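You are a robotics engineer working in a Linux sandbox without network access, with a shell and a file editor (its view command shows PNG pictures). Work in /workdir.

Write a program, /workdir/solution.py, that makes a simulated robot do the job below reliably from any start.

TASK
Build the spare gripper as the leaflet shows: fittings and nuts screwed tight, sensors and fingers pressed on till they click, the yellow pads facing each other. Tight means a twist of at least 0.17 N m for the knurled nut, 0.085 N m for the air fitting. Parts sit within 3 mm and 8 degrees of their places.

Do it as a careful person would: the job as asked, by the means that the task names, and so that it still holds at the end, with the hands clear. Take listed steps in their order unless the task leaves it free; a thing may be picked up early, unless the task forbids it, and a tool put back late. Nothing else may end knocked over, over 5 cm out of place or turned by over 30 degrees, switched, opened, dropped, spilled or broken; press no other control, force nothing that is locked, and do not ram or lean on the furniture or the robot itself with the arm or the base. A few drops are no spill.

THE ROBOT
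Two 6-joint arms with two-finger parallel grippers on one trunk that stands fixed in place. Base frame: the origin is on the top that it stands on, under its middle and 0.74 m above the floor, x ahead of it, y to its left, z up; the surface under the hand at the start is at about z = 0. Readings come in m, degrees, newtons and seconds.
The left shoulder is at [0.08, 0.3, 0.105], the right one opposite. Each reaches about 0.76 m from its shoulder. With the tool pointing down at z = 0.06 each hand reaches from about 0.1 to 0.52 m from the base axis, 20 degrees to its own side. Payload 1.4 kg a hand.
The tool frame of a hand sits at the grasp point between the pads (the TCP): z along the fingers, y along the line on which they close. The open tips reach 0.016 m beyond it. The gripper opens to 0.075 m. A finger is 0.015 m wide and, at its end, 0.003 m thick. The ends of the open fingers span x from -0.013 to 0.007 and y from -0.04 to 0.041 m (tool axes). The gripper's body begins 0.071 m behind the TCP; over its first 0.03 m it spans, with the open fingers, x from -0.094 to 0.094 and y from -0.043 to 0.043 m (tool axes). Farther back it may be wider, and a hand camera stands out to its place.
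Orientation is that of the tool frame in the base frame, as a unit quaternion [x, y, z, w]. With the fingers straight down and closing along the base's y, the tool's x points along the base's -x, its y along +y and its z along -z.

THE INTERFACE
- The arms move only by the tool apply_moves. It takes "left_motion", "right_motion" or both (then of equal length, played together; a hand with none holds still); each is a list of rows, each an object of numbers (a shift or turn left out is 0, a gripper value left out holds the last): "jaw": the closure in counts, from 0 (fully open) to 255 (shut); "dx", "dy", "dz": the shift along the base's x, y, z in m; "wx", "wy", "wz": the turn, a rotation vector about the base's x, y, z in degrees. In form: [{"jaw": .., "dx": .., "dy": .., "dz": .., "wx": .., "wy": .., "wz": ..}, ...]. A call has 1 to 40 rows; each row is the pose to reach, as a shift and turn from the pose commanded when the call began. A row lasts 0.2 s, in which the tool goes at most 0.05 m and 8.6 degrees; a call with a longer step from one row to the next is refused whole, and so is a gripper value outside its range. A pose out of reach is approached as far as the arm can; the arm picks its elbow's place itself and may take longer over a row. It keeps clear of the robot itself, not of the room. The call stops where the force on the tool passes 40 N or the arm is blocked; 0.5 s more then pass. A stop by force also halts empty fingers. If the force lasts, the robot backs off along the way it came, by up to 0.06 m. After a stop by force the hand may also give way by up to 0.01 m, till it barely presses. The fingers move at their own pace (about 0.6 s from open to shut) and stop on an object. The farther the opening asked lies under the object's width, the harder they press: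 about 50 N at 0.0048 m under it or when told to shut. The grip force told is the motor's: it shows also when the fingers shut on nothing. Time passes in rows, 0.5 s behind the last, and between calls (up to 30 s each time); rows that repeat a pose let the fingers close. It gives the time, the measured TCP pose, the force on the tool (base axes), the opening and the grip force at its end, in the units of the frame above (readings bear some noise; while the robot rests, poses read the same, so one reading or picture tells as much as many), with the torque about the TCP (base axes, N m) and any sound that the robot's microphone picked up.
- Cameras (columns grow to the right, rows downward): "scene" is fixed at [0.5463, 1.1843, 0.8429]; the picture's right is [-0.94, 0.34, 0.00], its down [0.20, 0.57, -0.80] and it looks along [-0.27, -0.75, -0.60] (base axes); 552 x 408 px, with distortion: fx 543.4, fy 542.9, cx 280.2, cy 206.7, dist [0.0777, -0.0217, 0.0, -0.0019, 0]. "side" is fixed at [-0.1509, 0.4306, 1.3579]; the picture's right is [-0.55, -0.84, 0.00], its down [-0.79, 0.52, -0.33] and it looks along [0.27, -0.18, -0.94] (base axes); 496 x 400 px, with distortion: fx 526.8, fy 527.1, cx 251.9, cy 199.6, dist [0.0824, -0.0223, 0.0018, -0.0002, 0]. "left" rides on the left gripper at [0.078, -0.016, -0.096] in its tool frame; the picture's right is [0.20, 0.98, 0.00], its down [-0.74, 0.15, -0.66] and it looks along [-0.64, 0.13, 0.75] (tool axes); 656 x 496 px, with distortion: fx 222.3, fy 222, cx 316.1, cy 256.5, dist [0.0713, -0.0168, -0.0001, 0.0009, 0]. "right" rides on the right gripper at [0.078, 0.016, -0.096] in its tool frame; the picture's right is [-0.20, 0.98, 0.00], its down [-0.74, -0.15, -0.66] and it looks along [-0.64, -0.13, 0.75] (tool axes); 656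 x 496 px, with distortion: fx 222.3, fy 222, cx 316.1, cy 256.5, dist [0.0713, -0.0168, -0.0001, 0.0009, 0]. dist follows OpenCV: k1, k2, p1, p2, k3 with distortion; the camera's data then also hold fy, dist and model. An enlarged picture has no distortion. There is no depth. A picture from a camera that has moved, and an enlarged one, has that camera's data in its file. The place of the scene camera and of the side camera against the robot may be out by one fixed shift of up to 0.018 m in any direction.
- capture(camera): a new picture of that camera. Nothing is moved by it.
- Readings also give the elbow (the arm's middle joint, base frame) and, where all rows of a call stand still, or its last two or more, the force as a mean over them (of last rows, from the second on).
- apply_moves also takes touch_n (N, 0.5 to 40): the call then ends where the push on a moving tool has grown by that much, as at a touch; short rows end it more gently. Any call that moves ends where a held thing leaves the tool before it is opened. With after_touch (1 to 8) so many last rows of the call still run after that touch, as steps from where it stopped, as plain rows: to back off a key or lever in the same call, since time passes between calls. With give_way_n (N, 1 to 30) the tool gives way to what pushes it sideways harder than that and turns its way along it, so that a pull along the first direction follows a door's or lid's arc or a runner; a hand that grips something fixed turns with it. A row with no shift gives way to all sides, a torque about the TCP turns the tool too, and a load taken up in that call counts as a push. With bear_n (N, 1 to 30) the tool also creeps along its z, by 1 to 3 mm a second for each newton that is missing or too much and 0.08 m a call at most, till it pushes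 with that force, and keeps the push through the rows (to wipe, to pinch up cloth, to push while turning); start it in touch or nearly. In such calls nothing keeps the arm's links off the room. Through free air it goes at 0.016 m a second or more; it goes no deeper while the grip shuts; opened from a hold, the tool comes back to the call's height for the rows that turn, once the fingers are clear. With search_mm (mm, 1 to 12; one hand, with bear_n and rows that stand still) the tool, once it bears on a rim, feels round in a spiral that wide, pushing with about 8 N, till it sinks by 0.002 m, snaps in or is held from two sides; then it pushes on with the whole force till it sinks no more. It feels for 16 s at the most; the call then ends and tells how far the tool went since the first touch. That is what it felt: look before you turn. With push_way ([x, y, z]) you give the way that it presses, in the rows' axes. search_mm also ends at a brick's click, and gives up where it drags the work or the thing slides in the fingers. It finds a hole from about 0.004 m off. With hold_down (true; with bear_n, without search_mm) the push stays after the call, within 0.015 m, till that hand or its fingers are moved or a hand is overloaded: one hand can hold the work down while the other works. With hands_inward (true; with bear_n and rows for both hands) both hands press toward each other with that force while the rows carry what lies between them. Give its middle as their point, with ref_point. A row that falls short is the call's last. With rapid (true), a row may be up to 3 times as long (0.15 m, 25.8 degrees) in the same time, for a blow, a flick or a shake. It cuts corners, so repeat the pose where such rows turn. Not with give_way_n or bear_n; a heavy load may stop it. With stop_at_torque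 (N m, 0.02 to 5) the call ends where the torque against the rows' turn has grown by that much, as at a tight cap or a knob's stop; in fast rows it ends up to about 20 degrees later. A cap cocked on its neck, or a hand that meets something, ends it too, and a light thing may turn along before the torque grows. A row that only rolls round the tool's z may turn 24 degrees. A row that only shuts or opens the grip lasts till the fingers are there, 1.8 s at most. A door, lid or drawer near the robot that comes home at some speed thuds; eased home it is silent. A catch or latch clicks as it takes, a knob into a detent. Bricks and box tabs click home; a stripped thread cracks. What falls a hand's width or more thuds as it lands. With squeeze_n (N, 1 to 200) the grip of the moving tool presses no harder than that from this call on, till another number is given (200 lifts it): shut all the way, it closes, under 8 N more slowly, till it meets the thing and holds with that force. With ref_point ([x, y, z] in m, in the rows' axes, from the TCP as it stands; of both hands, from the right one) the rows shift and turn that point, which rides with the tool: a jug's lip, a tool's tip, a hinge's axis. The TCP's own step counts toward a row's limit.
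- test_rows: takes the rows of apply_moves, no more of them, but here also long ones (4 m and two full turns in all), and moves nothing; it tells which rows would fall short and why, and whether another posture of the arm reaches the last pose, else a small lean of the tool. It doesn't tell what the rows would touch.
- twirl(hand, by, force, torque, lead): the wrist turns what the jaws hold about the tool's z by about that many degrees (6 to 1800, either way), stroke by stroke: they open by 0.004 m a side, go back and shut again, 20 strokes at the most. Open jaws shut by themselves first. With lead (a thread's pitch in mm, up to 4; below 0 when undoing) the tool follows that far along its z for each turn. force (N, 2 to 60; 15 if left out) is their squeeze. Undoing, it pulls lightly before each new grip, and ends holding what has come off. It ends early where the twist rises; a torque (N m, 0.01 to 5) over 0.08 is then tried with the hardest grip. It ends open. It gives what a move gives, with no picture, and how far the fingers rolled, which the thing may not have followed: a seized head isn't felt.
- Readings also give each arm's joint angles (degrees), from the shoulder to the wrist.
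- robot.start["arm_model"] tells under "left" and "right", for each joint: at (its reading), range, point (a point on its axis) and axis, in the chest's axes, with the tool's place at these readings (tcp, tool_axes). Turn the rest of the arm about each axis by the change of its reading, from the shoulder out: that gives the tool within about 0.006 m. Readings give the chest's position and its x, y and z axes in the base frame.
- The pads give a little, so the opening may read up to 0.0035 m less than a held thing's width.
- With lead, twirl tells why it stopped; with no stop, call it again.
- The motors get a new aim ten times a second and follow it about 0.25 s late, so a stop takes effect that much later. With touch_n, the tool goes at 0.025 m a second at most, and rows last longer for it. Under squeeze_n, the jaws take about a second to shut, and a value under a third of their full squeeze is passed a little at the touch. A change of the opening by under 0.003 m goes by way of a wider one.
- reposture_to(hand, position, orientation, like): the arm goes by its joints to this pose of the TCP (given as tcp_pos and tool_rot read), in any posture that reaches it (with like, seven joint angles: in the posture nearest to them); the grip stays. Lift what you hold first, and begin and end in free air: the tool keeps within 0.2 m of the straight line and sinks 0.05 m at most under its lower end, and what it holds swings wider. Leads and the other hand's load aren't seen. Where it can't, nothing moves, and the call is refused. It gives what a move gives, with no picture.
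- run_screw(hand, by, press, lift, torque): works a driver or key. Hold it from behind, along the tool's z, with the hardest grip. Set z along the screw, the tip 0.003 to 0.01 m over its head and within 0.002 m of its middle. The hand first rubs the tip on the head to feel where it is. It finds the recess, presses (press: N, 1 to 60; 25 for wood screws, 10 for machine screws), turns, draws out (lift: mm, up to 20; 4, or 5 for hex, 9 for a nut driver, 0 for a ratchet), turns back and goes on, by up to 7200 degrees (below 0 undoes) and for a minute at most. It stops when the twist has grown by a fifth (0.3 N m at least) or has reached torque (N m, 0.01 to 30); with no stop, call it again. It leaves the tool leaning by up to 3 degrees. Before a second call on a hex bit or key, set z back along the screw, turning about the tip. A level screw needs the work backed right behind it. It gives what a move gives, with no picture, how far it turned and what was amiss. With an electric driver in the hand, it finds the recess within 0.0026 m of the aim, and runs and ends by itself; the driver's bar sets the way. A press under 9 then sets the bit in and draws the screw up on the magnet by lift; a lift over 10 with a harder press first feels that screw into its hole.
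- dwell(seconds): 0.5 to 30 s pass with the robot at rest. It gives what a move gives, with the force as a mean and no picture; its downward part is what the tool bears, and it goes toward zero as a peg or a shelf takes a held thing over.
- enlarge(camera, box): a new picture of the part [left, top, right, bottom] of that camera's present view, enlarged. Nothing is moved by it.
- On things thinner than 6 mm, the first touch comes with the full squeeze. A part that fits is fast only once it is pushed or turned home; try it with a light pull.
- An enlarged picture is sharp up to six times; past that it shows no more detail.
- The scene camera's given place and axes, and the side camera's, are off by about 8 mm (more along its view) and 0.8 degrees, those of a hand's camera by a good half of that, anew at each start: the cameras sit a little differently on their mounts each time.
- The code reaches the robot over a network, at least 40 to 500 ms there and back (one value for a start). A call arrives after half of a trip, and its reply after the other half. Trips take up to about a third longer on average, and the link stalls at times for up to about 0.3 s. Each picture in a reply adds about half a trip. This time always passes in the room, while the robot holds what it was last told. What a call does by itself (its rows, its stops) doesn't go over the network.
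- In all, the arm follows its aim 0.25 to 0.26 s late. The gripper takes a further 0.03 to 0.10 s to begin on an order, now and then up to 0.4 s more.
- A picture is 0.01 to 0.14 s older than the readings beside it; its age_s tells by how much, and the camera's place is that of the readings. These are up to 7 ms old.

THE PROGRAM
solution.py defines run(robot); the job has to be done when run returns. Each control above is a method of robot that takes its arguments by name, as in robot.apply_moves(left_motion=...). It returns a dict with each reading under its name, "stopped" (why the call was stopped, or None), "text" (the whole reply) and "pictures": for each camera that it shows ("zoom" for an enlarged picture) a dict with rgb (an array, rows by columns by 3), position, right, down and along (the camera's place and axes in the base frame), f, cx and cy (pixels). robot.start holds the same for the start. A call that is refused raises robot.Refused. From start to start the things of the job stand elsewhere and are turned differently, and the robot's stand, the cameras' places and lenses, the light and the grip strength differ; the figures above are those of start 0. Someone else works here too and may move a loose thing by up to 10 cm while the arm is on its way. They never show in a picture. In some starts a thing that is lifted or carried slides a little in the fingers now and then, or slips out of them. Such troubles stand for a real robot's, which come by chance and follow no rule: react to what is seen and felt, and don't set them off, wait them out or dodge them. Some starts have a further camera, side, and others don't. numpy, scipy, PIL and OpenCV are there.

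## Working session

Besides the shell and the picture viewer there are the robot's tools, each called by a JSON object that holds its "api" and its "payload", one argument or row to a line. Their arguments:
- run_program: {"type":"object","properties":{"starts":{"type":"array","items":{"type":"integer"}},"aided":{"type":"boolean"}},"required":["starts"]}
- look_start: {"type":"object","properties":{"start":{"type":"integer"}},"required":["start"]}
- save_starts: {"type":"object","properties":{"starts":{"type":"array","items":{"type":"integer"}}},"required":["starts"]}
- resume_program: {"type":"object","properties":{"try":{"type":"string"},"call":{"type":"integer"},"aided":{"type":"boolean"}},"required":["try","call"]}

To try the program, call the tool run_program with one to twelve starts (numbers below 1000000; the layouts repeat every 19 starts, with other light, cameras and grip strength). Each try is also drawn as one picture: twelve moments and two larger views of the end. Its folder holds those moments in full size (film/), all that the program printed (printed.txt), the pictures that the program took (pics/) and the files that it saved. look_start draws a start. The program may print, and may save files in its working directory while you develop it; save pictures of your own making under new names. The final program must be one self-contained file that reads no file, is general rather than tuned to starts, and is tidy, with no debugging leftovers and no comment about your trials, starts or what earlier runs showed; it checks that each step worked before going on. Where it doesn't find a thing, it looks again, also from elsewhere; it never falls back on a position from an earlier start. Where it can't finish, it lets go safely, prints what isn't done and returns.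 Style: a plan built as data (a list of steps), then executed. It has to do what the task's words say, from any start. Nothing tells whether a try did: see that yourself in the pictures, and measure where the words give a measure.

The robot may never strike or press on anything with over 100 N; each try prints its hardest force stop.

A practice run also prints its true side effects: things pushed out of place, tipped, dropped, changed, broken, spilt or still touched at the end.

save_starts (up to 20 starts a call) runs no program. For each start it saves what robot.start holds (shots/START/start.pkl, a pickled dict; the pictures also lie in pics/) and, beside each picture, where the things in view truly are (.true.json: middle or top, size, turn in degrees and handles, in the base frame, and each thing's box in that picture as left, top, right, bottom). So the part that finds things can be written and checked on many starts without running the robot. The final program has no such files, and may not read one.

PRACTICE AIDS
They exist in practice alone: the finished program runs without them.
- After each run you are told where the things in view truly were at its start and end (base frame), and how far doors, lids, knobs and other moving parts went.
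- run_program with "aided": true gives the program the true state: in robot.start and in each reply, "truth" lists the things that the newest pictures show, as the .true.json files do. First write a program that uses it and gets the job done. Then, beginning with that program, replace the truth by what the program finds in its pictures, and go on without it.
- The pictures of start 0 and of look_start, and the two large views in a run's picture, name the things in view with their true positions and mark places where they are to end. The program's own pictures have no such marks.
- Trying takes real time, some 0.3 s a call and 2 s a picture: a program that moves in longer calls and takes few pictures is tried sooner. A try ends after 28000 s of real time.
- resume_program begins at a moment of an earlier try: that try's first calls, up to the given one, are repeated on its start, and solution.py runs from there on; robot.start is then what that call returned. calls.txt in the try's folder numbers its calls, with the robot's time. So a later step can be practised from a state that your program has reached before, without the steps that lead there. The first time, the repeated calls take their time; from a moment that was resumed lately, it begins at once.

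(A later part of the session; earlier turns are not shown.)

```bash
cd /workdir && cat shapes.py sight.py
```

```text
from vis import *

TOP = 38.0  # height of the housing's top face; the housing's frame lies in that face


def housing_shape():
    s = Shape(2.0).block(-85, 85, -33.9, 33.9, -27.4, -12, "b")
    s.loop([(-85, -33.9, 0), (85, -33.9, 0), (85, 33.9, 0), (-85, 33.9, 0)])
    s.block(-41.9, 41.9, -68.9, -33.9, -27.4, 0.2, "tsb")
    s.paint("slate").block(-39.9, 39.9, 33.9, 64, -27.4, 0.1, "tsb").paint("grey")
    for k in (1, -1):
        s.block(k * 58.2, k * 85, -33.9, 33.9, -12, 0).block(-58.2, 58.2, k * 25.2, k * 33.9, -12, 0)
        s.block(k * 15, k * 58.2, -9.5, 9.5, -12, -0.4).block(k * 38.35, k * 58.2, -k * 9.5, -k * 25.2, -12, -0.4, "t")
        s.line((k * 58.2, -33.9, 0), (k * 58.2, 33.9, 0)).line((-58.2, k * 25.2, 0), (58.2, k * 25.2, 0))
        s.line((k * 15, -9.5, -0.4), (k * 15, 9.5, -0.4)).line((k * 15, k * 9.5, -0.4), (k * 58.2, k * 9.5, -0.4))
        s.line((k * 85, 33.9, 0), (k * 85, 33.9, -27.4)).line((k * 85, -33.9, 0), (k * 85, -33.9, -27.4))
        s.ring(5.3, 0, k * 71.15, -k * 18).ring(6.55, 0.2, k * 25, -53.9).ring(6.4, 0.1, k * 25, 52.2)
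        s.barrel(2.7, 0, 21.35, k * 71.2, k * 14.1, "st")
    return s.barrel(2.95, -12, 7)


def cover_shape():
    s = Shape(2.0).paint("orange").block(-85, 85, -27.9, 27.9, 0, 8, "tsb").ring(7.8, 8)
    for k in (1, -1):
        s.ring(5.7, 8, k * 71.2, -k * 18).ring(3.6, 8, k * 71.2, k * 14.1)
        s.loop([(k * x, k * y, 8) for x, y in ((18.1, 10.7), (54.2, 10.7), (54.2, 24), (18.1, 24))])
    return s


def fitting_shape():
    s = Shape(0.7).paint("blue").barrel(7.97, 32.3, 36, edges="st").ring(3.96, 36).paint("chrome")
    s.barrel(6.3, 1.3, 8, edges="sb").barrel(8.27, 24.2, 32.3, edges="st")
    corners = [(10.4 * np.cos(a), 10.4 * np.sin(a)) for a in np.arange(6) * np.pi / 3]
    for z in (8, 24.2):
        s.loop([(x, y, z) for x, y in corners])
    for x, y in corners:
        s.line((x, y, 8), (x, y, 24.2))
    return s.solid([(x, y, z) for x, y in corners for z in (8, 24.2)])


def pinion_shape():
    return Shape(0.7).paint("brass").barrel(6.9, 12, 26, edges="st").ring(3.3, 26).barrel(10.1, 0, 12, edges="sb")


def rack_shape():
    s = Shape(1.0).block(-38, 38, -7.2, 7.2, 0, 11.5, "tsb").block(-32.8, -19.2, -5.3, 5.3, 11.5, 21.5, "st")
    return s.block(-30.5, -21.5, -4.5, 4.5, 21.5, 35, "st").block(-29, -23, -3, 3, 35, 36, "t")


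def dowel_shape():
    s = Shape(0.6).paint("chrome").barrel(5, 1.2, 26.7, edges="stb").barrel(3.7, 0, 1.2, edges="")
    return s.paint("grey").barrel(4.2, 26.2, 27.9, edges="").ring(3.7, 28)


def nut_shape():
    return Shape(0.7).paint("brass").barrel(12.1, 6.3, 17.8, edges="stb").ring(3.4, 18).barrel(7.5, 0, 6.3, edges="sb")


def sensor_shape():
    s = Shape(0.7).paint("yellow").barrel(7.95, 17.6, 38, edges="sb").ring(6.5, 40.3).paint("chrome")
    return s.barrel(5.95, 0.5, 17.6, edges="sb").barrel(4.6, 38, 47, edges="st").ring(3.6, 47)


def finger_shape():
    s = Shape(1.2).paint("yellow").block(7.8, 10.4, -1.95, 17.6, 40, 67, "tsb")
    s.paint("black").block(-10.15, 7.8, -18.5, 18.5, 0, 20.8, "tsb")
    root = [(-10.15, -2.9, 20.8), (7.8, -2.9, 20.8), (7.8, 18.6, 20.8), (-10.15, 18.6, 20.8)]
    tip = [(-2.7, -2.9, 68), (7.8, -2.9, 68), (7.8, 18.6, 68), (-2.7, 18.6, 68)]
    for a, b in zip(root, tip):
        s.line(a, b)
    return s.loop(tip).solid(root + tip)


def holder_shape():
    s = Shape(2.0).block(-66, 66, -42, 42, 0, 26, "tsb")
    for x in (-48, 0, 48):
        s.ring(6.5, 26, x, -24).ring(6.5, 26, x, 24)
    return s


def mast_shape():
    return Shape().barrel(49, 0, 31).barrel(40, 31, 88).barrel(19, 88, 900)


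@lru_cache
def claw_shape(width):
    """The robot's own two fingers at an opening, in the tool's frame."""
    s = Shape(1.0)
    for k in (1, -1):
        def at(*corners):
            return [(x, k * (width / 2 + y), z) for x, y, z in corners]
        s.line(*at((6.5, 3.0, 11.1), (6.5, 7.4, -13.5))).line(*at((6.5, 7.4, -13.5), (6.5, 20.5, -45)))
        s.line(*at((6.5, -0.3, 11.1), (6.5, 2.7, -45))).line(*at((-6.1, -0.3, 12.75), (-43.2, 1.5, -30)))
        s.line(*at((6.7, -0.3, 12.8), (6.7, 3.0, 12.8)))
        s.solid(at((6.5, -0.3, 12.8), (6.5, 3, 12.8), (4, -0.3, 15), (-4, -0.3, 15), (-4, 3, 15),
                   (6.5, 7.4, -13.5), (6.5, 1, -13.5), (-29, 0.8, -13.5), (-29, 7.4, -13.5)))
        s.solid(at((6.5, 7.4, -13.5), (6.5, 1, -13.5), (-29, 0.8, -13.5), (-29, 7.4, -13.5),
                   (6.5, 3, -52), (6.5, 23.5, -52), (-62, 2.5, -52), (-62, 23.5, -52)))
    return s.block(-94, 7, -50, 50, -100, -64)
from shapes import *

# Log colour against the table's (green, red over green, blue over green), and the spread of each.
PAINTS = {"table": ((-0.03, 0, 0), (0.13, 0.035, 0.035)), "shade": ((-0.3, 0, 0), (0.3, 0.035, 0.035)),
          "grey": ((-0.1, 0.13, -0.12), (0.45, 0.04, 0.04)), "slate": ((-0.85, 0.12, -0.08), (0.3, 0.04, 0.04)),
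          "mirror": ((-0.3, 0.03, -0.04), (0.5, 0.08, 0.07)), "black": ((-2.8, 0.1, -0.07), (0.7, 0.2, 0.2)),
          "orange": ((-0.55, 1.02, -1.7), (0.4, 0.12, 0.5)), "yellow": ((0.1, 0.24, -2.3), (0.45, 0.08, 0.7)),
          "brass": ((-0.65, 0.37, -1.2), (0.65, 0.09, 0.42)), "blue": ((0, -0.27, 0.3), (0.35, 0.1, 0.08)),
          "coal": ((-1.5, 0.08, -0.06), (0.35, 0.07, 0.07))}
COATS = {"bare": ("table", "shade"), "grey": ("grey", "slate"), "slate": ("slate", "coal"),
         "black": ("black", "coal", "slate"), "chrome": ()}


def chroma(rgb):
    tones = np.log(cv2.GaussianBlur(rgb.astype(np.float32), (0, 0), 1.0) + 4)
    return tones - tones[..., 1:2] * np.float32((1, 0, 1))


def pixel_grid(view, step):
    return np.mgrid[step // 2:view.rgb.shape[0]:step, step // 2:view.rgb.shape[1]:step][::-1].reshape(2, -1).T


def silhouette(view, shape, at, canvas=None, values=None):
    """Draws the solids of a shape, the nearest last, each with its value."""
    canvas = np.zeros(view.rgb.shape[:2], np.uint8) if canvas is None else canvas
    solids = [(carry(at, corners), coat) for corners, _, coat in shape.solids]
    for corners, coat in sorted(solids, key=lambda solid: -np.linalg.norm(solid[0].mean(0) - view.pose[:3, 3])):
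        if ((corners - view.pose[:3, 3]) @ view.pose[:3, 2]).min() > 5:
            hull = cv2.convexHull((view.project(corners) * 8).round().astype(np.int32))
            cv2.fillConvexPoly(canvas, hull, values[coat] if values else 1, shift=3)
    return canvas


def grown(mask, radius):
    size = 2 * int(max(radius, 1)) + 1
    return cv2.dilate(mask.astype(np.uint8), cv2.getStructuringElement(cv2.MORPH_ELLIPSE, (size, size))) > 0


def table_colour(views):
    """The commonest colour of the table in front of the robot, as one camera renders it."""
    tones = []
    for view in views:
        pixels = pixel_grid(view, 8)
        x, y, _ = view.hit(pixels).T
        tones.append(chroma(view.rgb)[tuple(pixels[(x > 60) & (x < 400) & (np.abs(y) < 400)].T[::-1])])
    tones = np.vstack(tones)
    mode = np.median(tones, 0)
    for width in (0.15, 0.08, 0.05, 0.03, 0.03):
        mode = np.average(tones, 0, np.exp(-0.5 * (((tones - mode) / (width, 0.5, width)) ** 2).sum(1)))
    return mode


class Paints:
    """For each pixel of a view, how likely it shows each paint."""

    def __init__(self, view, table):
        red, green, blue = cv2.split((chroma(view.rgb) - table).astype(np.float32))
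        self.free = ~grown(silhouette(view, *view.screens[0][:2]), 4) if view.screens else np.ones(red.shape, bool)
        weight = np.exp(-0.5 * (red ** 2 + blue ** 2) / 0.04 ** 2 - 0.5 * (green / 0.6) ** 2) * self.free
        smooth = lambda image: cv2.blur(cv2.blur(image.astype(np.float32), (41, 41)), (41, 41))
        green = green - smooth(weight * green) / (smooth(weight) + 0.01)
        odds = {name: np.exp(-0.5 * sum(((tone - m) / s) ** 2 for tone, m, s in zip((green, red, blue), mean, spread)))
                / np.prod(spread) ** 0.8 for name, (mean, spread) in PAINTS.items()}
        total = sum(odds.values()) + 0.1
        self.shares = {name: (255 * value / total).astype(np.uint8) for name, value in odds.items()}

    def share(self, coat, window=np.s_[:]):
        return sum(self.shares[name][window] for name in COATS.get(coat, (coat,))).astype(np.float32) / 255


def likeness(view, shape, at):
    """How well a shape's paints fill its outline, with bare table around (0 to 1), and how much of it is in view."""
    corners = carry(at, shape.corners())
    if ((corners - view.pose[:3, 3]) @ view.pose[:3, 2]).min() < 30:
        return 0.0, 0.0
    coats = {coat: i + 1 for i, coat in enumerate(sorted({coat for _, _, coat in shape.solids}))}
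    margin, pixels = int(np.clip(4 * view.scale(at[:3, 3]), 4, 18)), view.project(corners)
    low, high = pixels.min(0) - margin, pixels.max(0) + margin
    (left, top), (right, bottom) = np.clip([low, high + 1], 0, view.rgb.shape[1::-1]).astype(int)
    if min(right - left, bottom - top) < margin:
        return 0.0, 0.0
    window = np.s_[top:bottom, left:right]
    labels, free = silhouette(view, shape, at, values=coats)[window], view.paints.free[window]
    rim = grown(labels, margin) & ~grown(labels, margin / 2) & free
    owns = {coat: (labels == label) & free for coat, label in coats.items() if coat != "chrome"}
    fills = [(view.paints.share(coat, window)[own].mean(), own.sum() ** 0.5) for coat, own in owns.items() if own.any()]
    if not fills or not rim.any():
        return 0.0, 0.0
    shares, weights = np.array(fills).T
    around = view.paints.share("bare", window)[rim].mean()
    seen = free[labels > 0].mean() * min(labels.size / np.prod(high - low), 1)
    return np.exp(np.average(np.log(shares + 0.03), weights=weights)) * (0.25 + 0.75 * around), seen


class Stance:
    """One way in which a kind of part rests on the table, with probe points in and around its main paint."""

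    def __init__(self, shape, coat, rest, period):
        self.shape, self.coat, self.rest = shape, coat, rest
        self.upright = rest[2, 2] > 0.9
        corners = carry(rest, np.vstack([points for points, _, paint in shape.solids if paint == coat]))
        self.size = np.ptp(corners, axis=0)[:2].max()
        self.step = max(2.0, self.size / 28)
        self.yaws = np.arange(0, period, 6.0 if self.size > 100 else 10.0 if self.size > 50 else 15.0) if period else Z[:1]
        margin = max(1.5 * self.step, 3.5)
        cloud = np.random.default_rng(0).uniform(corners.min(0) - (2 * margin, 2 * margin, 0),
                                                 corners.max(0) + (2 * margin, 2 * margin, 0), (4000, 3))
        depth = shape.distance(carry(inv(rest), cloud), coat)
        self.count = 48 if self.size > 100 else 24 if self.size > 30 else 12
        inner, outer = cloud[depth < -0.5][:self.count], cloud[(depth > margin) & (depth < 2 * margin)][:self.count]
        self.anchor = inner.mean(0)
        self.probes = np.r_[inner, outer] - self.anchor

    def sweep(self, views, area, most):
        """Likely poses in an area (x, x, y, y), by paint alone."""
        keys = [np.dstack([cv2.blur(view.paints.share(self.coat), (2, 2)), view.paints.free]).astype(np.float32)
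                * view.paints.free[..., None] for view in views]

        def mean_paint(points, split):
            """The mean share of the paint at the points up to split and after it."""
            total = np.zeros(points.shape[:2] + (2,), np.float32)
            for view, key in zip(views, keys):
                depth = (points[:, 0] - view.pose[:3, 3]) @ view.pose[:3, 2]
                near = np.flatnonzero((depth > 60) & (depth < 520))
                near = near[view.inside(view.project(points[near, 0]), -20 * self.step)]
                for first in range(0, len(near), 30000):
                    rows = near[first:first + 30000]
                    paint = sample(key, view.project(points[rows]), cv2.BORDER_CONSTANT)
                    total[rows] += paint * np.float32(250 / depth[rows, None, None])
            return [(part[..., 0].mean(1) + 0.03) / (part[..., 1].mean(1) + 0.1) for part in np.split(total, [split], 1)]

        seeds = np.mgrid[area[0]:area[1]:self.step, area[2]:area[3]:self.step, :1].reshape(3, -1).T + Z * self.anchor[2]
        seeds = seeds[mean_paint(seeds[:, None] + [(0, 0, 0), (0, 0, 0)], 1)[0] > (0.5 if self.size < 100 else 0.31)]
        ring = np.array([turn(Z * a) @ X * (self.size / 2 + 4) for a in range(0, 360, 45)])
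        seeds = seeds[mean_paint(seeds[:, None] + np.r_[[(0, 0, 0)], ring], 1)[1] < 0.6]
        scores = np.zeros((len(self.yaws), len(seeds)))
        for j, yaw in enumerate(self.yaws):
            inner, outer = mean_paint(seeds[:, None] + self.probes @ turn(Z * yaw).T, self.count)
            scores[j] = inner - 0.8 * outer
        poses = []
        while len(seeds) and len(poses) < most and scores.max() > 0.25:
            j, i = np.unravel_index(scores.argmax(), scores.shape)
            poses.append(pose(seeds[i], turn(Z * self.yaws[j])) @ pose(-self.anchor) @ self.rest)
            same = np.abs(wrap(self.yaws - self.yaws[j])) < 60
            scores[np.ix_(same, np.linalg.norm(seeds - seeds[i], axis=1) < 0.6 * self.size + 5)] = 0
        return poses


class Sighting:
    """A shape fitted in a view, starting from a pose; worth (0 to 1) tells how convincing it is."""

    def __init__(self, view, shape, start, spread, reach, screens=()):
        self.view, self.shape = view, shape
        self.at, self.match, certainty = fit(view, shape, start, spread, reach, view.screens + list(screens))
        self.noise = np.linalg.inv(certainty - 0.999 * np.diag(1 / np.asarray(spread, float) ** 2))
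        self.relative = inv(view.pose) @ self.at

    @cached_property
    def likeness(self):
        return likeness(self.view, self.shape, self.view.pose @ self.relative)

    @property
    def seen(self):
        return self.likeness[1]

    @property
    def worth(self):
        return (self.match * self.likeness[0]) ** 0.5


def seek(view, shape, guess, spread, span, screens=(), spins=(0,)):
    """The best sighting of a shape within span mm of a guess."""
    starts = [at for spin in spins
              for at in likely_places(view, shape, guess @ flat(0, 0, 0, spin), span, view.screens + list(screens))]
    return max((Sighting(view, shape, at, spread, span / 8 + 1, screens) for at in starts), key=lambda s: s.match)
```

```bash
cd /workdir && cat kinds.py arm.py plan.py
```

```text
from sight import *


class Kind:
    """A kind of part: its looks, how many there are and how it may rest.

    period is the turn after which it looks the same (0: round); base is the height of its frame when upright.
    """

    def __init__(self, name, count, shape, coat, period, base=0.0, falls=()):
        self.name, self.count, self.shape, self.period = name, count, shape, period
        self.middle = (shape.corners().min(0) + shape.corners().max(0)) / 2
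        self.reach = np.linalg.norm(shape.corners() - self.middle, axis=1).max()
        self.stances = [Stance(shape, coat, pose(Z * base), period if period > 60 else 0)]
        for fall in falls:
            tipped = pose(rot=turn(fall)) @ pose(-self.middle)
            rest = pose(-Z * carry(tipped, shape.corners())[:, 2].min()) @ tipped
            self.stances.append(Stance(shape, coat, rest, 0 if rest[2, 2] < -0.9 else 360))

    def spin(self, at, like):
        """The turn about the part's own axis that changes nothing of its looks and brings a pose nearest to another."""
        angle = yaw_of(inv(at) @ like)
        return flat(0, 0, 0, angle - (wrap(angle, self.period) if self.period else 0))


KINDS = {kind.name: kind for kind in (
    Kind("housing", 1, housing_shape(), "grey", 360, TOP),
    Kind("cover", 1, cover_shape(), "orange", 180, 12.0),
    Kind("holder", 1, holder_shape(), "grey", 180),
    Kind("sensor", 2, sensor_shape(), "yellow", 0, falls=[90 * Y]),
    Kind("fitting", 2, fitting_shape(), "blue", 60, falls=[90 * X]),
    Kind("nut", 2, nut_shape(), "brass", 0, falls=[90 * Y, 180 * Y]),
    Kind("pinion", 1, pinion_shape(), "brass", 0, falls=[90 * Y]),
    Kind("finger", 2, finger_shape(), "black", 360, falls=[90 * Y, -90 * Y, 90 * X, -90 * X]),
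    Kind("rack", 2, rack_shape(), "grey", 360, falls=[90 * X, -90 * X]),
    Kind("dowel", 2, dowel_shape(), "grey", 0, falls=[90 * Y]))}
SHAPES = {name: kind.shape for name, kind in KINDS.items()}


class Calibration:
    """Kalman filter over both arms' errors and the places of the parts.

    For each arm: joint offsets (6), the stand's shift and lean (6), the camera's seat (6) and the tool's length.
    """
    ARM = 19

    def __init__(self):
        self.state = np.tile(np.r_[0, 0.75, 0.1, 0, 0, 0, 2, 0, -4, 0, -0.9, 0, np.zeros(6), -2.5], 2)
        arm = np.r_[0.3, 0.35, 0.25, 2.3, 1.1, 2.5, 1.2, 2, 1.3, 0.2, 0.4, 0.2, 6, 6, 6, 0.5, 0.5, 0.5, 1.3]
        self.spread = np.diag(np.tile(arm, 2) ** 2)

    def add(self, count):
        """Room for so many more numbers; gives their indices."""
        self.state, self.spread = np.pad(self.state, (0, count)), np.pad(self.spread, (0, count))
        return np.arange(len(self.state) - count, len(self.state))

    def reset(self, indices, values, spread):
        self.state[indices] = values
        self.spread[indices, :] = self.spread[:, indices] = 0
        self.loosen(indices, spread)

    def loosen(self, indices, spread):
        self.spread[indices, indices] += np.asarray(spread, float) ** 2

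    def update(self, misfit, noise, indices, gate=np.inf):
        """Takes in a measurement unless it is too surprising; misfit(state) is how far a state is from explaining it."""
        state, nudges = self.state, 0.01 * np.eye(len(self.state))[indices]
        slopes = np.zeros((len(noise), len(state)))
        for _ in range(2):
            base = misfit(state)
            slopes[:, indices] = np.array([misfit(state + step) - base for step in nudges]).T / 0.01
            news = base + slopes @ (self.state - state)
            total = slopes @ self.spread @ slopes.T + noise
            gain = self.spread @ slopes.T @ np.linalg.inv(total)
            state = self.state - gain @ news
        if news @ np.linalg.solve(total, news) > gate:
            return False
        self.state, self.spread = state, self.spread - gain @ total @ gain.T
        return True


class Part:
    """One part. While it rests on the table, its place and turn are in the calibration."""

    def __init__(self, kind, calibration):
        self.kind, self.shape, self.calibration = kind, kind.shape, calibration
        self.slot, self.stance, self.site = calibration.add(3), None, None

    def put(self, at, stance, spread=(40, 40, 20)):
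        place = at @ inv(stance.rest)
        self.stance = stance
        self.calibration.reset(self.slot, (place[0, 3], place[1, 3], yaw_of(place)), spread)

    def pose(self, state):
        x, y, yaw = state[self.slot]
        return flat(x, y, 0, yaw) @ self.stance.rest

    @property
    def at(self):
        return self.pose(self.calibration.state)

    @property
    def middle(self):
        return carry(self.at, self.kind.middle)

    def learn(self, sighting, gate=30):
        """Takes a sighting of this part into the calibration; tells whether it fitted in."""
        view = sighting.view.hand.place(sighting.view)
        seen = view.pose @ sighting.relative
        relative = sighting.relative @ self.kind.spin(seen, self.at)
        ray, large = seen[:3, 3] - view.pose[:3, 3], self.stance.size > 100
        noise = 9 * sighting.noise + np.diag([0.6, 0.6, 0.45] + ([0.25, 0.25, 0.2] if large else [9, 9, 1])) ** 2
        noise[:3, :3] += np.outer(ray, ray) * (0.002 if large else 0.025) ** 2
        fitted = self.calibration.update(
            lambda state: gap(view.corrector(state) @ view.hand.mount(state) @ relative, self.pose(state)),
            noise, np.r_[view.hand.share, self.slot], gate)
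        view.hand.place(view)
        return fitted


class Candidate:
    """A guess at a resting part, judged in every view that shows it."""

    def __init__(self, kind, stance, at, views):
        self.kind, self.stance, self.at = kind, stance, at
        shown = [(view, *likeness(view, kind.shape, at)) for view in views
                 if view.inside(view.project(self.middle), -40) and 0 < view.scale(self.middle) / view.focal[0] * 520 > 1]
        self.views = [view for view, _, seen in shown if seen > 0.3]
        self.worth = self.mean([(view, like, seen) for view, like, seen in shown if seen > 0.3])

    @property
    def middle(self):
        return carry(self.at, self.kind.middle)

    def mean(self, scores):
        weights = [seen ** 2 * min(view.scale(self.middle), 2.0) for view, _, seen in scores]
        return (np.dot(weights, [score for _, score, _ in scores]) + 0.06) / (sum(weights) + 0.2)

    def judge(self, slack=1.0):
        """Fits the edges in each view; slack widens the play that the cameras' poses are given."""
        tilt = slack * 0.5 if self.stance.upright else 4.0
        spread, self.sightings = (4 * slack, 4 * slack, 1.5 * slack, tilt, tilt, 10), []
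        for reach in (2 * self.stance.step, self.stance.step):
            self.sightings = [Sighting(view, self.kind.shape, self.at, spread, reach) for view in self.views]
            self.sightings.sort(key=lambda sighting: -sighting.worth * sighting.seen)
            self.at = self.sightings[0].at
        self.worth = self.mean([(s.view, s.worth, s.seen) for s in self.sightings]) - 0.04 * (not self.stance.upright)
        return self

    def clashes(self, at, kind):
        return min(kind.shape.distance(carry(inv(at), self.middle[None]))[0],
                   self.kind.shape.distance(carry(inv(self.at) @ at, kind.middle[None]))[0]) < 4


def spot(kind, stances, views, area, others, slack=1.0):
    """The likeliest candidates for a kind of part where none of the other parts is, the best first."""
    found = [Candidate(kind, stance, at, views) for stance in stances for at in stance.sweep(views, area, 12)]
    found = [c for c in found if c.worth > 0.32 and not any(c.clashes(part.at, part.kind) for part in others)]
    found.sort(key=lambda candidate: -candidate.worth)
    return sorted((c.judge(slack) for c in found[:kind.count + 2 + len(stances)]), key=lambda c: -c.worth)
from geo import *

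DOWN = np.diag([-1.0, 1.0, -1.0])
JOINTS = [0, 1, 3, 4, 5, 6]


def upright(place, yaw, lean=0.0):
    """A tool pose that points down, turned by yaw and leaning about the line on which the fingers close."""
    return pose(place, turn(Z * yaw) @ turn(-Y * lean) @ DOWN)


def dot(a, b):
    return (a * b).sum(-1, keepdims=True)


class Chain:
    """An arm's kinematics: a turning foot, three joints in one upright plane, a side joint and a roll."""

    def __init__(self, model, chest, tool):
        points = (np.array(model["point"])[JOINTS] + chest) * 1000
        wrist = points[5] + tool[:3, 2] * ((points[4] - points[5]) @ tool[:3, 2])
        self.foot, self.wrist = points[0] * (1, 1, 0), carry(inv(tool), wrist) * (1, 0, 1)
        self.shoulder = np.linalg.norm((points[1] - points[0])[:2]), points[1, 2]
        self.upper, self.fore, self.drop = np.linalg.norm(np.diff([*points[1:4], wrist], axis=0), axis=1)
        joints, _, axes = self.posture(tool)
        signs = np.sign(dot(axes, np.array(model["axis"])[JOINTS]))
        self.limits = np.sort(joints[:, None] + signs * (np.array(model["range"]) - np.c_[model["at"]])[JOINTS])
        self.limits[0] = np.clip(self.limits[0], -125, 125)

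    def posture(self, tools):
        """The joints' angles, points and axes for tool poses; the angles are nan out of reach."""
        wrist, back = tools[..., :3, 3] + tools[..., :3, :3] @ self.wrist, -tools[..., :3, 2]
        bearing = np.arctan2(wrist[..., 1:2] - self.foot[1], wrist[..., :1] - self.foot[0])
        out, across = X * np.cos(bearing) + Y * np.sin(bearing), Y * np.cos(bearing) - X * np.sin(bearing)
        pitch = np.arctan2(dot(back, out), back[..., 2:])
        ahead, up = out * np.cos(pitch) - Z * np.sin(pitch), out * np.sin(pitch) + Z * np.cos(pitch)
        shoulder, knuckle = self.foot + out * self.shoulder[0] + Z * self.shoulder[1], wrist + self.drop * up
        span = np.linalg.norm(knuckle - shoulder, axis=-1, keepdims=True)
        cosine = (self.upper ** 2 + span ** 2 - self.fore ** 2) / (2 * self.upper * span)
        upper = np.arctan2(dot(knuckle - shoulder, out), (knuckle - shoulder)[..., 2:]) - np.arccos(cosine.clip(-1, 1))
        elbow = shoulder + self.upper * (out * np.sin(upper) + Z * np.cos(upper))
        fore = np.where(cosine < 1, np.arctan2(dot(knuckle - elbow, out), (knuckle - elbow)[..., 2:]), np.nan)
        roll = np.arctan2(dot(ahead, -tools[..., :3, 1]), dot(ahead, -tools[..., :3, 0]))
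        joints = np.concatenate([bearing, upper, fore - upper, pitch - fore, np.arcsin(dot(back, -across).clip(-1, 1)), roll], -1)
        points = np.stack([0 * out + self.foot, shoulder, elbow, knuckle, wrist, wrist], -2)
        return np.degrees(joints), points, np.stack([0 * out + Z, across, across, across, ahead, back], -2)

    def margin(self, tools, offsets=0.0):
        """How many degrees the joints keep from their limits; negative where a pose can't be taken."""
        joints = self.posture(tools)[0] - offsets
        return np.nan_to_num(np.minimum(joints - self.limits[:, 0], self.limits[:, 1] - joints).min(-1), nan=-99)

    def slopes(self, tool):
        """The tool's step (mm, degrees) for one degree of each joint."""
        _, points, axes = self.posture(tool)
        return np.r_[np.radians(np.cross(axes, tool[:3, 3] - points)).T, axes.T]

    def polar(self, tool):
        """A tool pose as the wrist's bearing and radius, the tool's height, and its pitch, side turn and roll."""
        joints, points, axes = self.posture(tool)
        pitch = np.degrees(np.arctan2(-axes[4, 2], np.cross(axes[4], axes[1])[2]))
        return np.r_[joints[0], np.linalg.norm((points[5] - self.foot)[:2]), tool[2, 3], pitch, joints[4:]]

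    def tool(self, polar):
        bearing, radius, height, pitch, side, roll = polar
        rot = turn(Z * bearing) @ turn(Y * pitch) @ turn(X * side) @ turn(Z * roll) @ DOWN
        place = self.foot + turn(Z * bearing) @ X * radius - rot @ self.wrist
        return pose((place[0], place[1], height), rot)

    def sweep(self, start, end, pace=1.0):
        """Tool poses along the arm's natural way between two, at pace 1 as the rows of a move."""
        a, b = self.polar(start), self.polar(end)
        fine = [self.tool(a + (b - a) * share) for share in np.linspace(0, 1, 5)]
        steps = np.array([gap(after, before) for before, after in zip(fine, fine[1:])])
        count = int(4 * np.linalg.norm((steps / (36, 36, 36, 7.5, 7.5, 7.5)).reshape(-1, 3), axis=1).max() / pace) + 1
        return [self.tool(a + (b - a) * (i + 1) / count) for i in range(count)]
from route import *

# site: the part's pose in the housing. entry: how far above that it first meets the assembly.
# thread: the length screwed in and the twist asked for, or None. click: whether it is pressed till it clicks.
Step = namedtuple("Step", "name kind site entry thread click", defaults=(None, False))
HALF_TURN = flat(0, 0, 0, 180)
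PLAN = [
    Step("first air fitting", "fitting", flat(25, -53.9, -8), 8.2, thread=(4.0, 0.085)),
    Step("second air fitting", "fitting", flat(-25, -53.9, -8), 8.2, thread=(4.0, 0.085)),
    Step("pinion", "pinion", flat(0, 0, -12), 19),
    Step("first toothed jaw", "rack", flat(-10, -17.2, -12), 12),
    Step("second toothed jaw", "rack", HALF_TURN @ flat(-10, -17.2, -12), 12),
    Step("first dowel pin", "dowel", flat(71.15, -18, -14), 14),
    Step("second dowel pin", "dowel", flat(-71.15, 18, -14), 14),
    Step("cover", "cover", flat(0, 0, 0), 24),
    Step("first knurled nut", "nut", flat(71.2, 14.1, 8), 13.4, thread=(8.0, 0.17)),
    Step("second knurled nut", "nut", flat(-71.2, -14.1, 8), 13.4, thread=(8.0, 0.17)),
    Step("first sensor", "sensor", flat(25, 52.2, -17.6), 17.7, click=True),
    Step("second sensor", "sensor", flat(-25, 52.2, -17.6), 17.7, click=True),
    Step("first finger", "finger", flat(-34.8, -7.9, 9.5), 14.5, click=True),
    Step("second finger", "finger", HALF_TURN @ flat(-34.8, -7.9, 9.5), 14.5, click=True),
]
```

```bash
cd /workdir && cat hand.py room.py
```

```text
from kinds import *
from arm import *

OPEN = 75.0
CAMERA = {side: pose((78, -16 * k, -96.2), squared(np.array(
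    [[0.203 * k, -0.7386, -0.6428], [0.9792, 0.1536 * k, 0.1324 * k], [0.001 * k, -0.6563, 0.7545]])))
    for side, k in (("left", 1), ("right", -1))}


class Trouble(Exception):
    """A step that didn't work."""


class Dropped(Trouble):
    """A part has left the fingers."""


class Hand:
    """One arm with its gripper and camera. Poses are true ones (mm) unless they are called read."""

    def __init__(self, robot, side, calibration):
        self.robot, self.side, self.calibration = robot, side, calibration
        self.sign = 1 if side == "left" else -1
        self.share = np.arange(Calibration.ARM) + (0 if side == "left" else Calibration.ARM)
        self.take(robot.start)
        self.chain = Chain(robot.start["arm_model"][side], np.array(robot.start["chest position"]), self.read)
        self.home = self.chain.slopes(upright(self.chain.foot + (339, 0, 112), 0))[:3, 3:]
        self.lens, self.seat = View(robot.start["pictures"][side]), CAMERA[side]
        self.aim, self.table, self.holding = self.read, None, 0.0

    def take(self, reply):
        value = lambda name: np.array(reply[f"{self.side}_{name}"], float)
        self.read = pose(value("tcp_pos") * 1000, Rotation.from_quat(value("tool_rot")).as_matrix())
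        self.force, self.torque = value("wrist_force"), value("torque")
        self.width, self.squeeze = float(value("grip_width")) * 1000, float(value("gripper_force"))
        self.reply = reply
        return reply

    def stand(self, errors):
        foot = pose(self.chain.foot)
        return nudge(foot, errors[6:12] - np.r_[self.home @ errors[3:6], 0, 0, 0]) @ inv(foot)

    def corrector(self, read):
        """A function that gives the true tool pose for a state of the calibration."""
        slopes = self.chain.slopes(read)

        def true_tool(state):
            errors = state[self.share]
            return self.stand(errors) @ nudge(read, slopes @ errors[:6]) @ pose(Z * errors[18])
        return true_tool

    def margin(self, tools):
        errors = self.calibration.state[self.share]
        return self.chain.margin(inv(self.stand(errors)) @ tools @ pose(-Z * errors[18]), errors[:6])

    def lifted(self, tool, by):
        """The pose so much higher, leaning outwards as far as the arm needs to get there."""
        across = self.chain.posture(tool)[2][1]
        tools = np.array([nudge(tool, np.r_[Z * by, -lean * across]) for lean in range(0, 46, 3)])
        return tools[np.argmax(np.minimum(self.margin(tools), 2))]

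    def true(self, read):
        return self.corrector(read)(self.calibration.state)

    def reading(self, goal):
        """The read pose at which the tool truly is at goal."""
        read = goal
        for _ in range(3):
            read = nudge(read, gap(goal, self.true(read)))
        return read

    @property
    def tool(self):
        return self.true(self.read)

    def mount(self, state=None):
        return nudge(self.seat, (self.calibration.state if state is None else state)[self.share][12:18])

    def play(self, reads, opening=None, **options):
        """One call through these read poses."""
        rows = []
        for read in reads:
            step = gap(read, self.aim)
            rows.append(dict(zip(("dx", "dy", "dz", "wx", "wy", "wz"), map(float, np.r_[step[:3] / 1000, step[3:]]))))
            if opening is not None:
                rows[-1]["jaw"] = int(round(255 * (1 - np.clip(opening / OPEN, 0, 1))))
        self.take(self.robot.apply_moves(**{f"{self.side}_motion": rows}, **options))
        self.aim = self.read if self.reply["stopped"] or "bear_n" in options else reads[-1]
        if opening:
            self.holding = 0.0
        if self.width < self.holding - 5:
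            self.holding = 0.0
            raise Dropped(f"the part slipped out of the {self.side} hand")
        return self.reply

    def shift(self, step, pace=25.0, rest=0, **options):
        """Moves the commanded pose by a step (mm, degrees) along a straight line."""
        step = np.r_[step, np.zeros(6 - len(step))]
        count = int(max(np.linalg.norm(step[:3]) / pace, np.linalg.norm(step[3:]) / 8) + 0.999) or 1
        return self.play([nudge(self.aim, step * min(i + 1, count) / count) for i in range(count + rest)], **options)

    def line(self, goal, **options):
        return self.shift(gap(self.reading(goal), self.aim), **options)

    def settle(self, goal, within=0.6, tries=5, point=np.zeros(3), tilt=0.5):
        """Corrects the command till a point of the tool has got to where goal puts it, in spite of the friction."""
        for left in range(tries, -1, -1):
            error = gap(goal @ pose(point), self.tool @ pose(point))
            if not left or np.linalg.norm(error * (1, 1, 0.4, tilt, tilt, tilt)) < within:
                return error
            self.shift(0.8 * gap(goal, self.tool))

    def dipped(self, tool, depth):
        """A pose lowered by the shoulder alone."""
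        way = self.chain.slopes(tool)[:, 1]
        return nudge(tool, way * depth / -way[2])

    def dip(self, depth, pace=3.0, **options):
        """Lowers the tool by the shoulder alone: the other joints stick, so it keeps to its line."""
        count = int(abs(depth) / pace + 0.999)
        return self.play([self.dipped(self.aim, depth * min(i + 1, count) / count) for i in range(count + 1)], **options)

    def swing(self, stations, **options):
        """Goes through read poses along the arm's natural way."""
        lag = gap(self.read, self.aim)
        self.aim = nudge(self.aim, lag * (1.0 if np.abs(lag * (1, 1, 1, 3, 3, 3)).max() > 8 else 0.2))
        reads = [self.aim]
        for station in stations:
            reads += self.chain.sweep(reads[-1], station) + [station]
        for first in range(1, len(reads), 40):
            if self.play(reads[first:first + 40], **options)["stopped"]:
                raise Trouble(f"the {self.side} arm was stopped on its way: {self.reply['stopped']}")

    def grip(self, opening, **options):
        return self.play([self.aim], opening=opening, **options)

    def look(self, point=None, size=None, box=(108, 0, 548, 333)):
        """An enlarged picture, of size mm around a point if one is given, with the camera's true pose."""
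        if point is not None:
            self.lens.pose = self.tool @ self.mount()
            half = np.clip(size / 2 * self.lens.scale(np.asarray(point)), 41.5, 247) * np.array([1.31, 1])
            middle = np.clip(self.lens.project(point), half, self.lens.rgb.shape[1::-1] - half)
            box = np.r_[middle - half, middle + half]
        view = View(self.robot.enlarge(camera=self.side, box=[int(v) for v in box])["pictures"]["zoom"])
        view.corrector = self.corrector(view.pose @ inv(self.seat))
        view.hand, view.width = self, self.width
        return self.place(view)

    def place(self, view):
        """Gives a view the camera's pose as it is known now."""
        view.tool = view.corrector(self.calibration.state)
        view.pose = view.tool @ self.mount()
        view.screens = [(claw_shape(round(view.width)), view.tool, 0.6)]
        return view

    def find_camera(self):
        """Learns where the camera sits from the fingers that it sees."""
        for opening in (OPEN, 20.0):
            self.grip(opening)
            view = self.look(carry(self.tool, (0, 0, -8)), 45 + opening * 0.55)
            view.pose, claws = self.mount(), claw_shape(opening)
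            starts = [pose(view.pose[:3, :3] @ (a, b, 0)) for a in range(-12, 13, 3) for b in range(-12, 13, 3)]
            blur = view.scale(np.zeros(3)) * 1.5
            starts.sort(key=lambda at: -Edges(view, claws, at, 2 * blur, blur=2.0).support(at, blur).mean())
            at, match, certainty = max((fit(view, claws, at, (8, 8, 8, 0.3, 0.3, 0.3), 3) for at in starts[:5]),
                                       key=lambda result: result[1])
            note("claws", view, claws, at, match)
            if match > 0.5:
                noise = np.linalg.inv(certainty) * 4 + np.diag([0.25, 0.25, 0.25, 0.3, 0.3, 0.3]) ** 2
                self.calibration.update(lambda state: gap(view.pose @ inv(self.mount(state)), at), noise, self.share)
        self.grip(OPEN)
from hand import *

MAST = mast_shape()


@lru_cache
def gripper_balls(sign, opening):
    """Balls (x, y, z, radius) that fill a gripper with its camera, in the tool's frame."""
    balls = [(88, -16 * sign, -108, 24), (50, -8 * sign, -118, 20), (-44, 0, -128, 40)]
    balls += [(x, y, -82, 22) for x in (-70, -42, -14) for y in (-30, 0, 30)]
    for k in (1, -1):
        balls += [(x, k * (opening / 2 + 12), -64, 12) for x in np.linspace(-76, -5, 6)]
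        for z in (14, 10, 5, 0, -6, -13, -21, -30, -42):
            radius, back = np.interp(z, (-52, -13.5, 15.5), (11.8, 3.7, 1.5)), np.interp(z, (-52, 0, 15.5), (-62, -15, -4))
            count = int((6.5 - back) / (2 * radius + 2)) + 1
            balls += [(x, k * (opening / 2 + radius), z, radius) for x in np.linspace(back + radius, 6.5 - radius, count)]
    return np.array(balls, float)


def placed(tools, balls):
    centres = balls[:, :3] @ tools[:, :3, :3].transpose(0, 2, 1) + tools[:, None, :3, 3]
    return np.concatenate([centres, 0 * centres[..., :1] + balls[:, 3:]], -1)


def arm_balls(hand, tools):
    """For each tool pose, the balls of the foot and upper arm, and those of the forearm and wrist."""
    _, points, axes = hand.chain.posture(tools)

    def row(a, b, count, radius):
        return np.stack([np.c_[a + (b - a) * share, np.full(len(a), radius)] for share in np.linspace(0, 1, count)], 1)
    foot, shoulder, elbow, knuckle, wrist, _ = points.transpose(1, 0, 2)
    return (np.hstack([row(foot + 20 * Z, shoulder, 3, 50), row(shoulder, elbow, 7, 33)]),
            np.hstack([row(elbow, knuckle, 7, 33), row(wrist, wrist + 55 * axes[:, 4], 2, 40)]))


def between(these, those):
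    """The least gap between two sets of balls."""
    apart = np.linalg.norm(these[..., :, None, :3] - those[..., None, :, :3], axis=-1)
    return (apart - these[..., :, None, 3] - those[..., None, :, 3]).min((-2, -1))


class Clutter:
    """How high the unknown things stand: all room is taken but that through which bare table was seen.

    What isn't a wall is taken to slope back from its foot, as the leaflet does.
    """
    CELL, CORNER, SIZE = 5.0, np.array([-150, -750]), (180, 300)
    LEVELS = (0, 15, 30, 45, 65, 90, 120, 150, 180, 220, 260, 300, 600)

    def __init__(self, views, parts):
        cells = np.c_[np.indices(self.SIZE).reshape(2, -1).T * self.CELL + self.CORNER, np.zeros(np.prod(self.SIZE))]
        heights, strange, masked = np.full(len(cells), 600.0), np.zeros(len(cells), bool), np.zeros(len(cells), bool)
        for view in views:
            known = grown(sum(silhouette(view, part.shape, part.at) for part in parts), 9)
            other = cv2.blur(view.paints.share("bare"), (5, 5)) < 0.5
            bare = view.paints.free & ~grown(other, 4)
            marks = np.dstack([bare, view.paints.free & other & ~known, known]).astype(np.float32)
            for level in self.LEVELS[:-3]:
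                points = cells + Z * level
                seen = sample(marks, view.project(points).reshape(*self.SIZE, 2), cv2.BORDER_CONSTANT).reshape(-1, 3) > 0.5
                seen &= ((points - view.pose[:3, 3]) @ view.pose[:3, 2:3] > 40) & (level < view.pose[2, 3] - 30)
                heights[seen[:, 0]] = np.minimum(heights[seen[:, 0]], level)
                if not level:
                    strange, masked = strange | seen[:, 1], masked | seen[:, 2]
        heights[masked & ~strange] = 0
        for part in parts:
            outline = cv2.convexHull(carry(part.at, part.shape.corners())[:, :2].astype(np.float32))
            under = cv2.fillConvexPoly(np.zeros(self.SIZE, np.uint8), self.cell(outline[:, 0])[:, ::-1].astype(np.int32), 1)
            heights[grown(under, 2).ravel()] = 0
        heights[~strange & (cells[:, 0] < 430) & (np.abs(cells[:, 1]) < 430)] = 0
        heights = cv2.morphologyEx(heights.reshape(self.SIZE), cv2.MORPH_OPEN, np.ones((2, 2)))
        wall = cv2.erode(np.uint8(heights > 300), np.ones((self.SIZE[0] * 2 // 3, 1)), borderValue=0).any(0)
        heights[:self.cell(np.array([110, 0]))[0]] = 0
        slope = 1.73 * self.CELL * cv2.distanceTransform(np.uint8(heights > 0), cv2.DIST_L2, 5)
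        self.heights = np.where(wall, 600, np.minimum(heights, 20 + slope))
        self.spaces = [(cv2.distanceTransform(np.uint8(self.heights <= level), cv2.DIST_L2, 5) - 0.5) * self.CELL
                       for level in self.LEVELS[:-1]]

    def cell(self, points):
        return np.clip(((points[..., :2] - self.CORNER) / self.CELL).round().astype(int), 0, np.subtract(self.SIZE, 1))

    def distance(self, points):
        rows, columns = np.moveaxis(self.cell(points), -1, 0)
        return np.min([np.hypot(space[rows, columns].clip(0), (points[..., 2] - top).clip(0))
                       for space, top in zip(self.spaces, self.LEVELS[1:])], 0)


class Room:
    """What stands on the table, and the arms' ways among it."""

    def __init__(self, robot):
        self.calibration = Calibration()
        self.hands = [Hand(robot, side, self.calibration) for side in ("left", "right")]
        self.parts, self.clutter = [], None

    def distance(self, points, skip=None):
        """How far points are from all things but one part; beyond 80 mm it isn't exact."""
        result, near = self.clutter.distance(points), np.linalg.norm(points[..., :2], axis=-1) < 130
        result[near] = np.minimum(result[near], MAST.distance(points[near]))
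        for part in self.parts:
            near = np.linalg.norm(points - part.middle, axis=-1) < part.kind.reach + 80
            if part is not skip and near.any():
                result[near] = np.minimum(result[near], part.shape.distance(carry(inv(part.at), points[near])))
        return result

    def clearance(self, hand, tools, opening, skip=None, load=np.zeros((0, 4))):
        """For each tool pose, the gap between the arm with its load and all things, and its height over the table."""
        gripper, (base, forearm) = gripper_balls(hand.sign, round(opening)), arm_balls(hand, tools)
        body = placed(tools, gripper[:12])
        balls = np.hstack([placed(tools, np.r_[gripper, load]), forearm])
        other = self.hands[self.hands[0] is hand]
        rest = np.hstack([*arm_balls(other, other.tool[None]), placed(other.tool[None], gripper_balls(other.sign, OPEN)[:18])])
        gaps = [(self.distance(balls[..., :3], skip) - balls[..., 3]).min(1),
                between(np.hstack([body, forearm]), rest) - 10, between(balls[:, :len(gripper):2], base)]
        return np.min(gaps, 0), (balls[..., 2] - balls[..., 3]).min(1)

    def travel(self, hand, goal, opening=None, load=np.zeros((0, 4))):
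        """Takes the tool to a pose by the lowest way that keeps clear of everything."""
        ways = []
        for height, radius in [(h, r) for h in (0, 60, 80, 100, 120, 145, 170, 200) for r in (600, 330)]:
            stations = [self.via(hand, end, height, radius) for end in (hand.tool, goal)] + [goal]
            tools = np.array(sum((hand.chain.sweep(a, b, 0.4) for a, b in zip([hand.tool] + stations, stations)), [hand.tool]))
            clear = np.minimum(*self.clearance(hand, tools, max(hand.width, opening or 0), load=load))
            away = [clear[end] - 2 + 0.3 * np.linalg.norm(tools[:, :3, 3] - tools[end, :3, 3], axis=1) for end in (0, -1)]
            spare = (clear - np.minimum(np.minimum(*away), 16)).min() - 50 * (hand.margin(tools[1:]).min() < -2)
            ways.append((spare, stations))
            if spare >= 0:
                break
        spare, stations = max(ways, key=lambda way: way[0])
        say("travel", hand.side, len(ways), round(spare, 1), goal[:3, 3])
        if spare < -14:
            raise Trouble(f"no clear way for the {hand.side} arm")
        self.calibration.loosen(hand.share[:6], 0.08)
        fresh = [b for a, b in zip([hand.tool] + stations, stations) if np.abs(gap(a, b)).max() > 0.1]
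        hand.swing([hand.reading(station) for station in fresh or [goal]], opening=opening)

    @staticmethod
    def via(hand, tool, height, radius):
        polar = hand.chain.polar(tool)
        polar[1] = min(polar[1], radius)
        return hand.lifted(hand.chain.tool(polar), max(height - tool[2, 3], 0))

    def park(self, hand):
        goal = upright((225, 320 * hand.sign, 165), 5 * hand.sign, 5)
        if np.abs(gap(goal, hand.tool)).max() > 30:
            self.travel(hand, goal)
```

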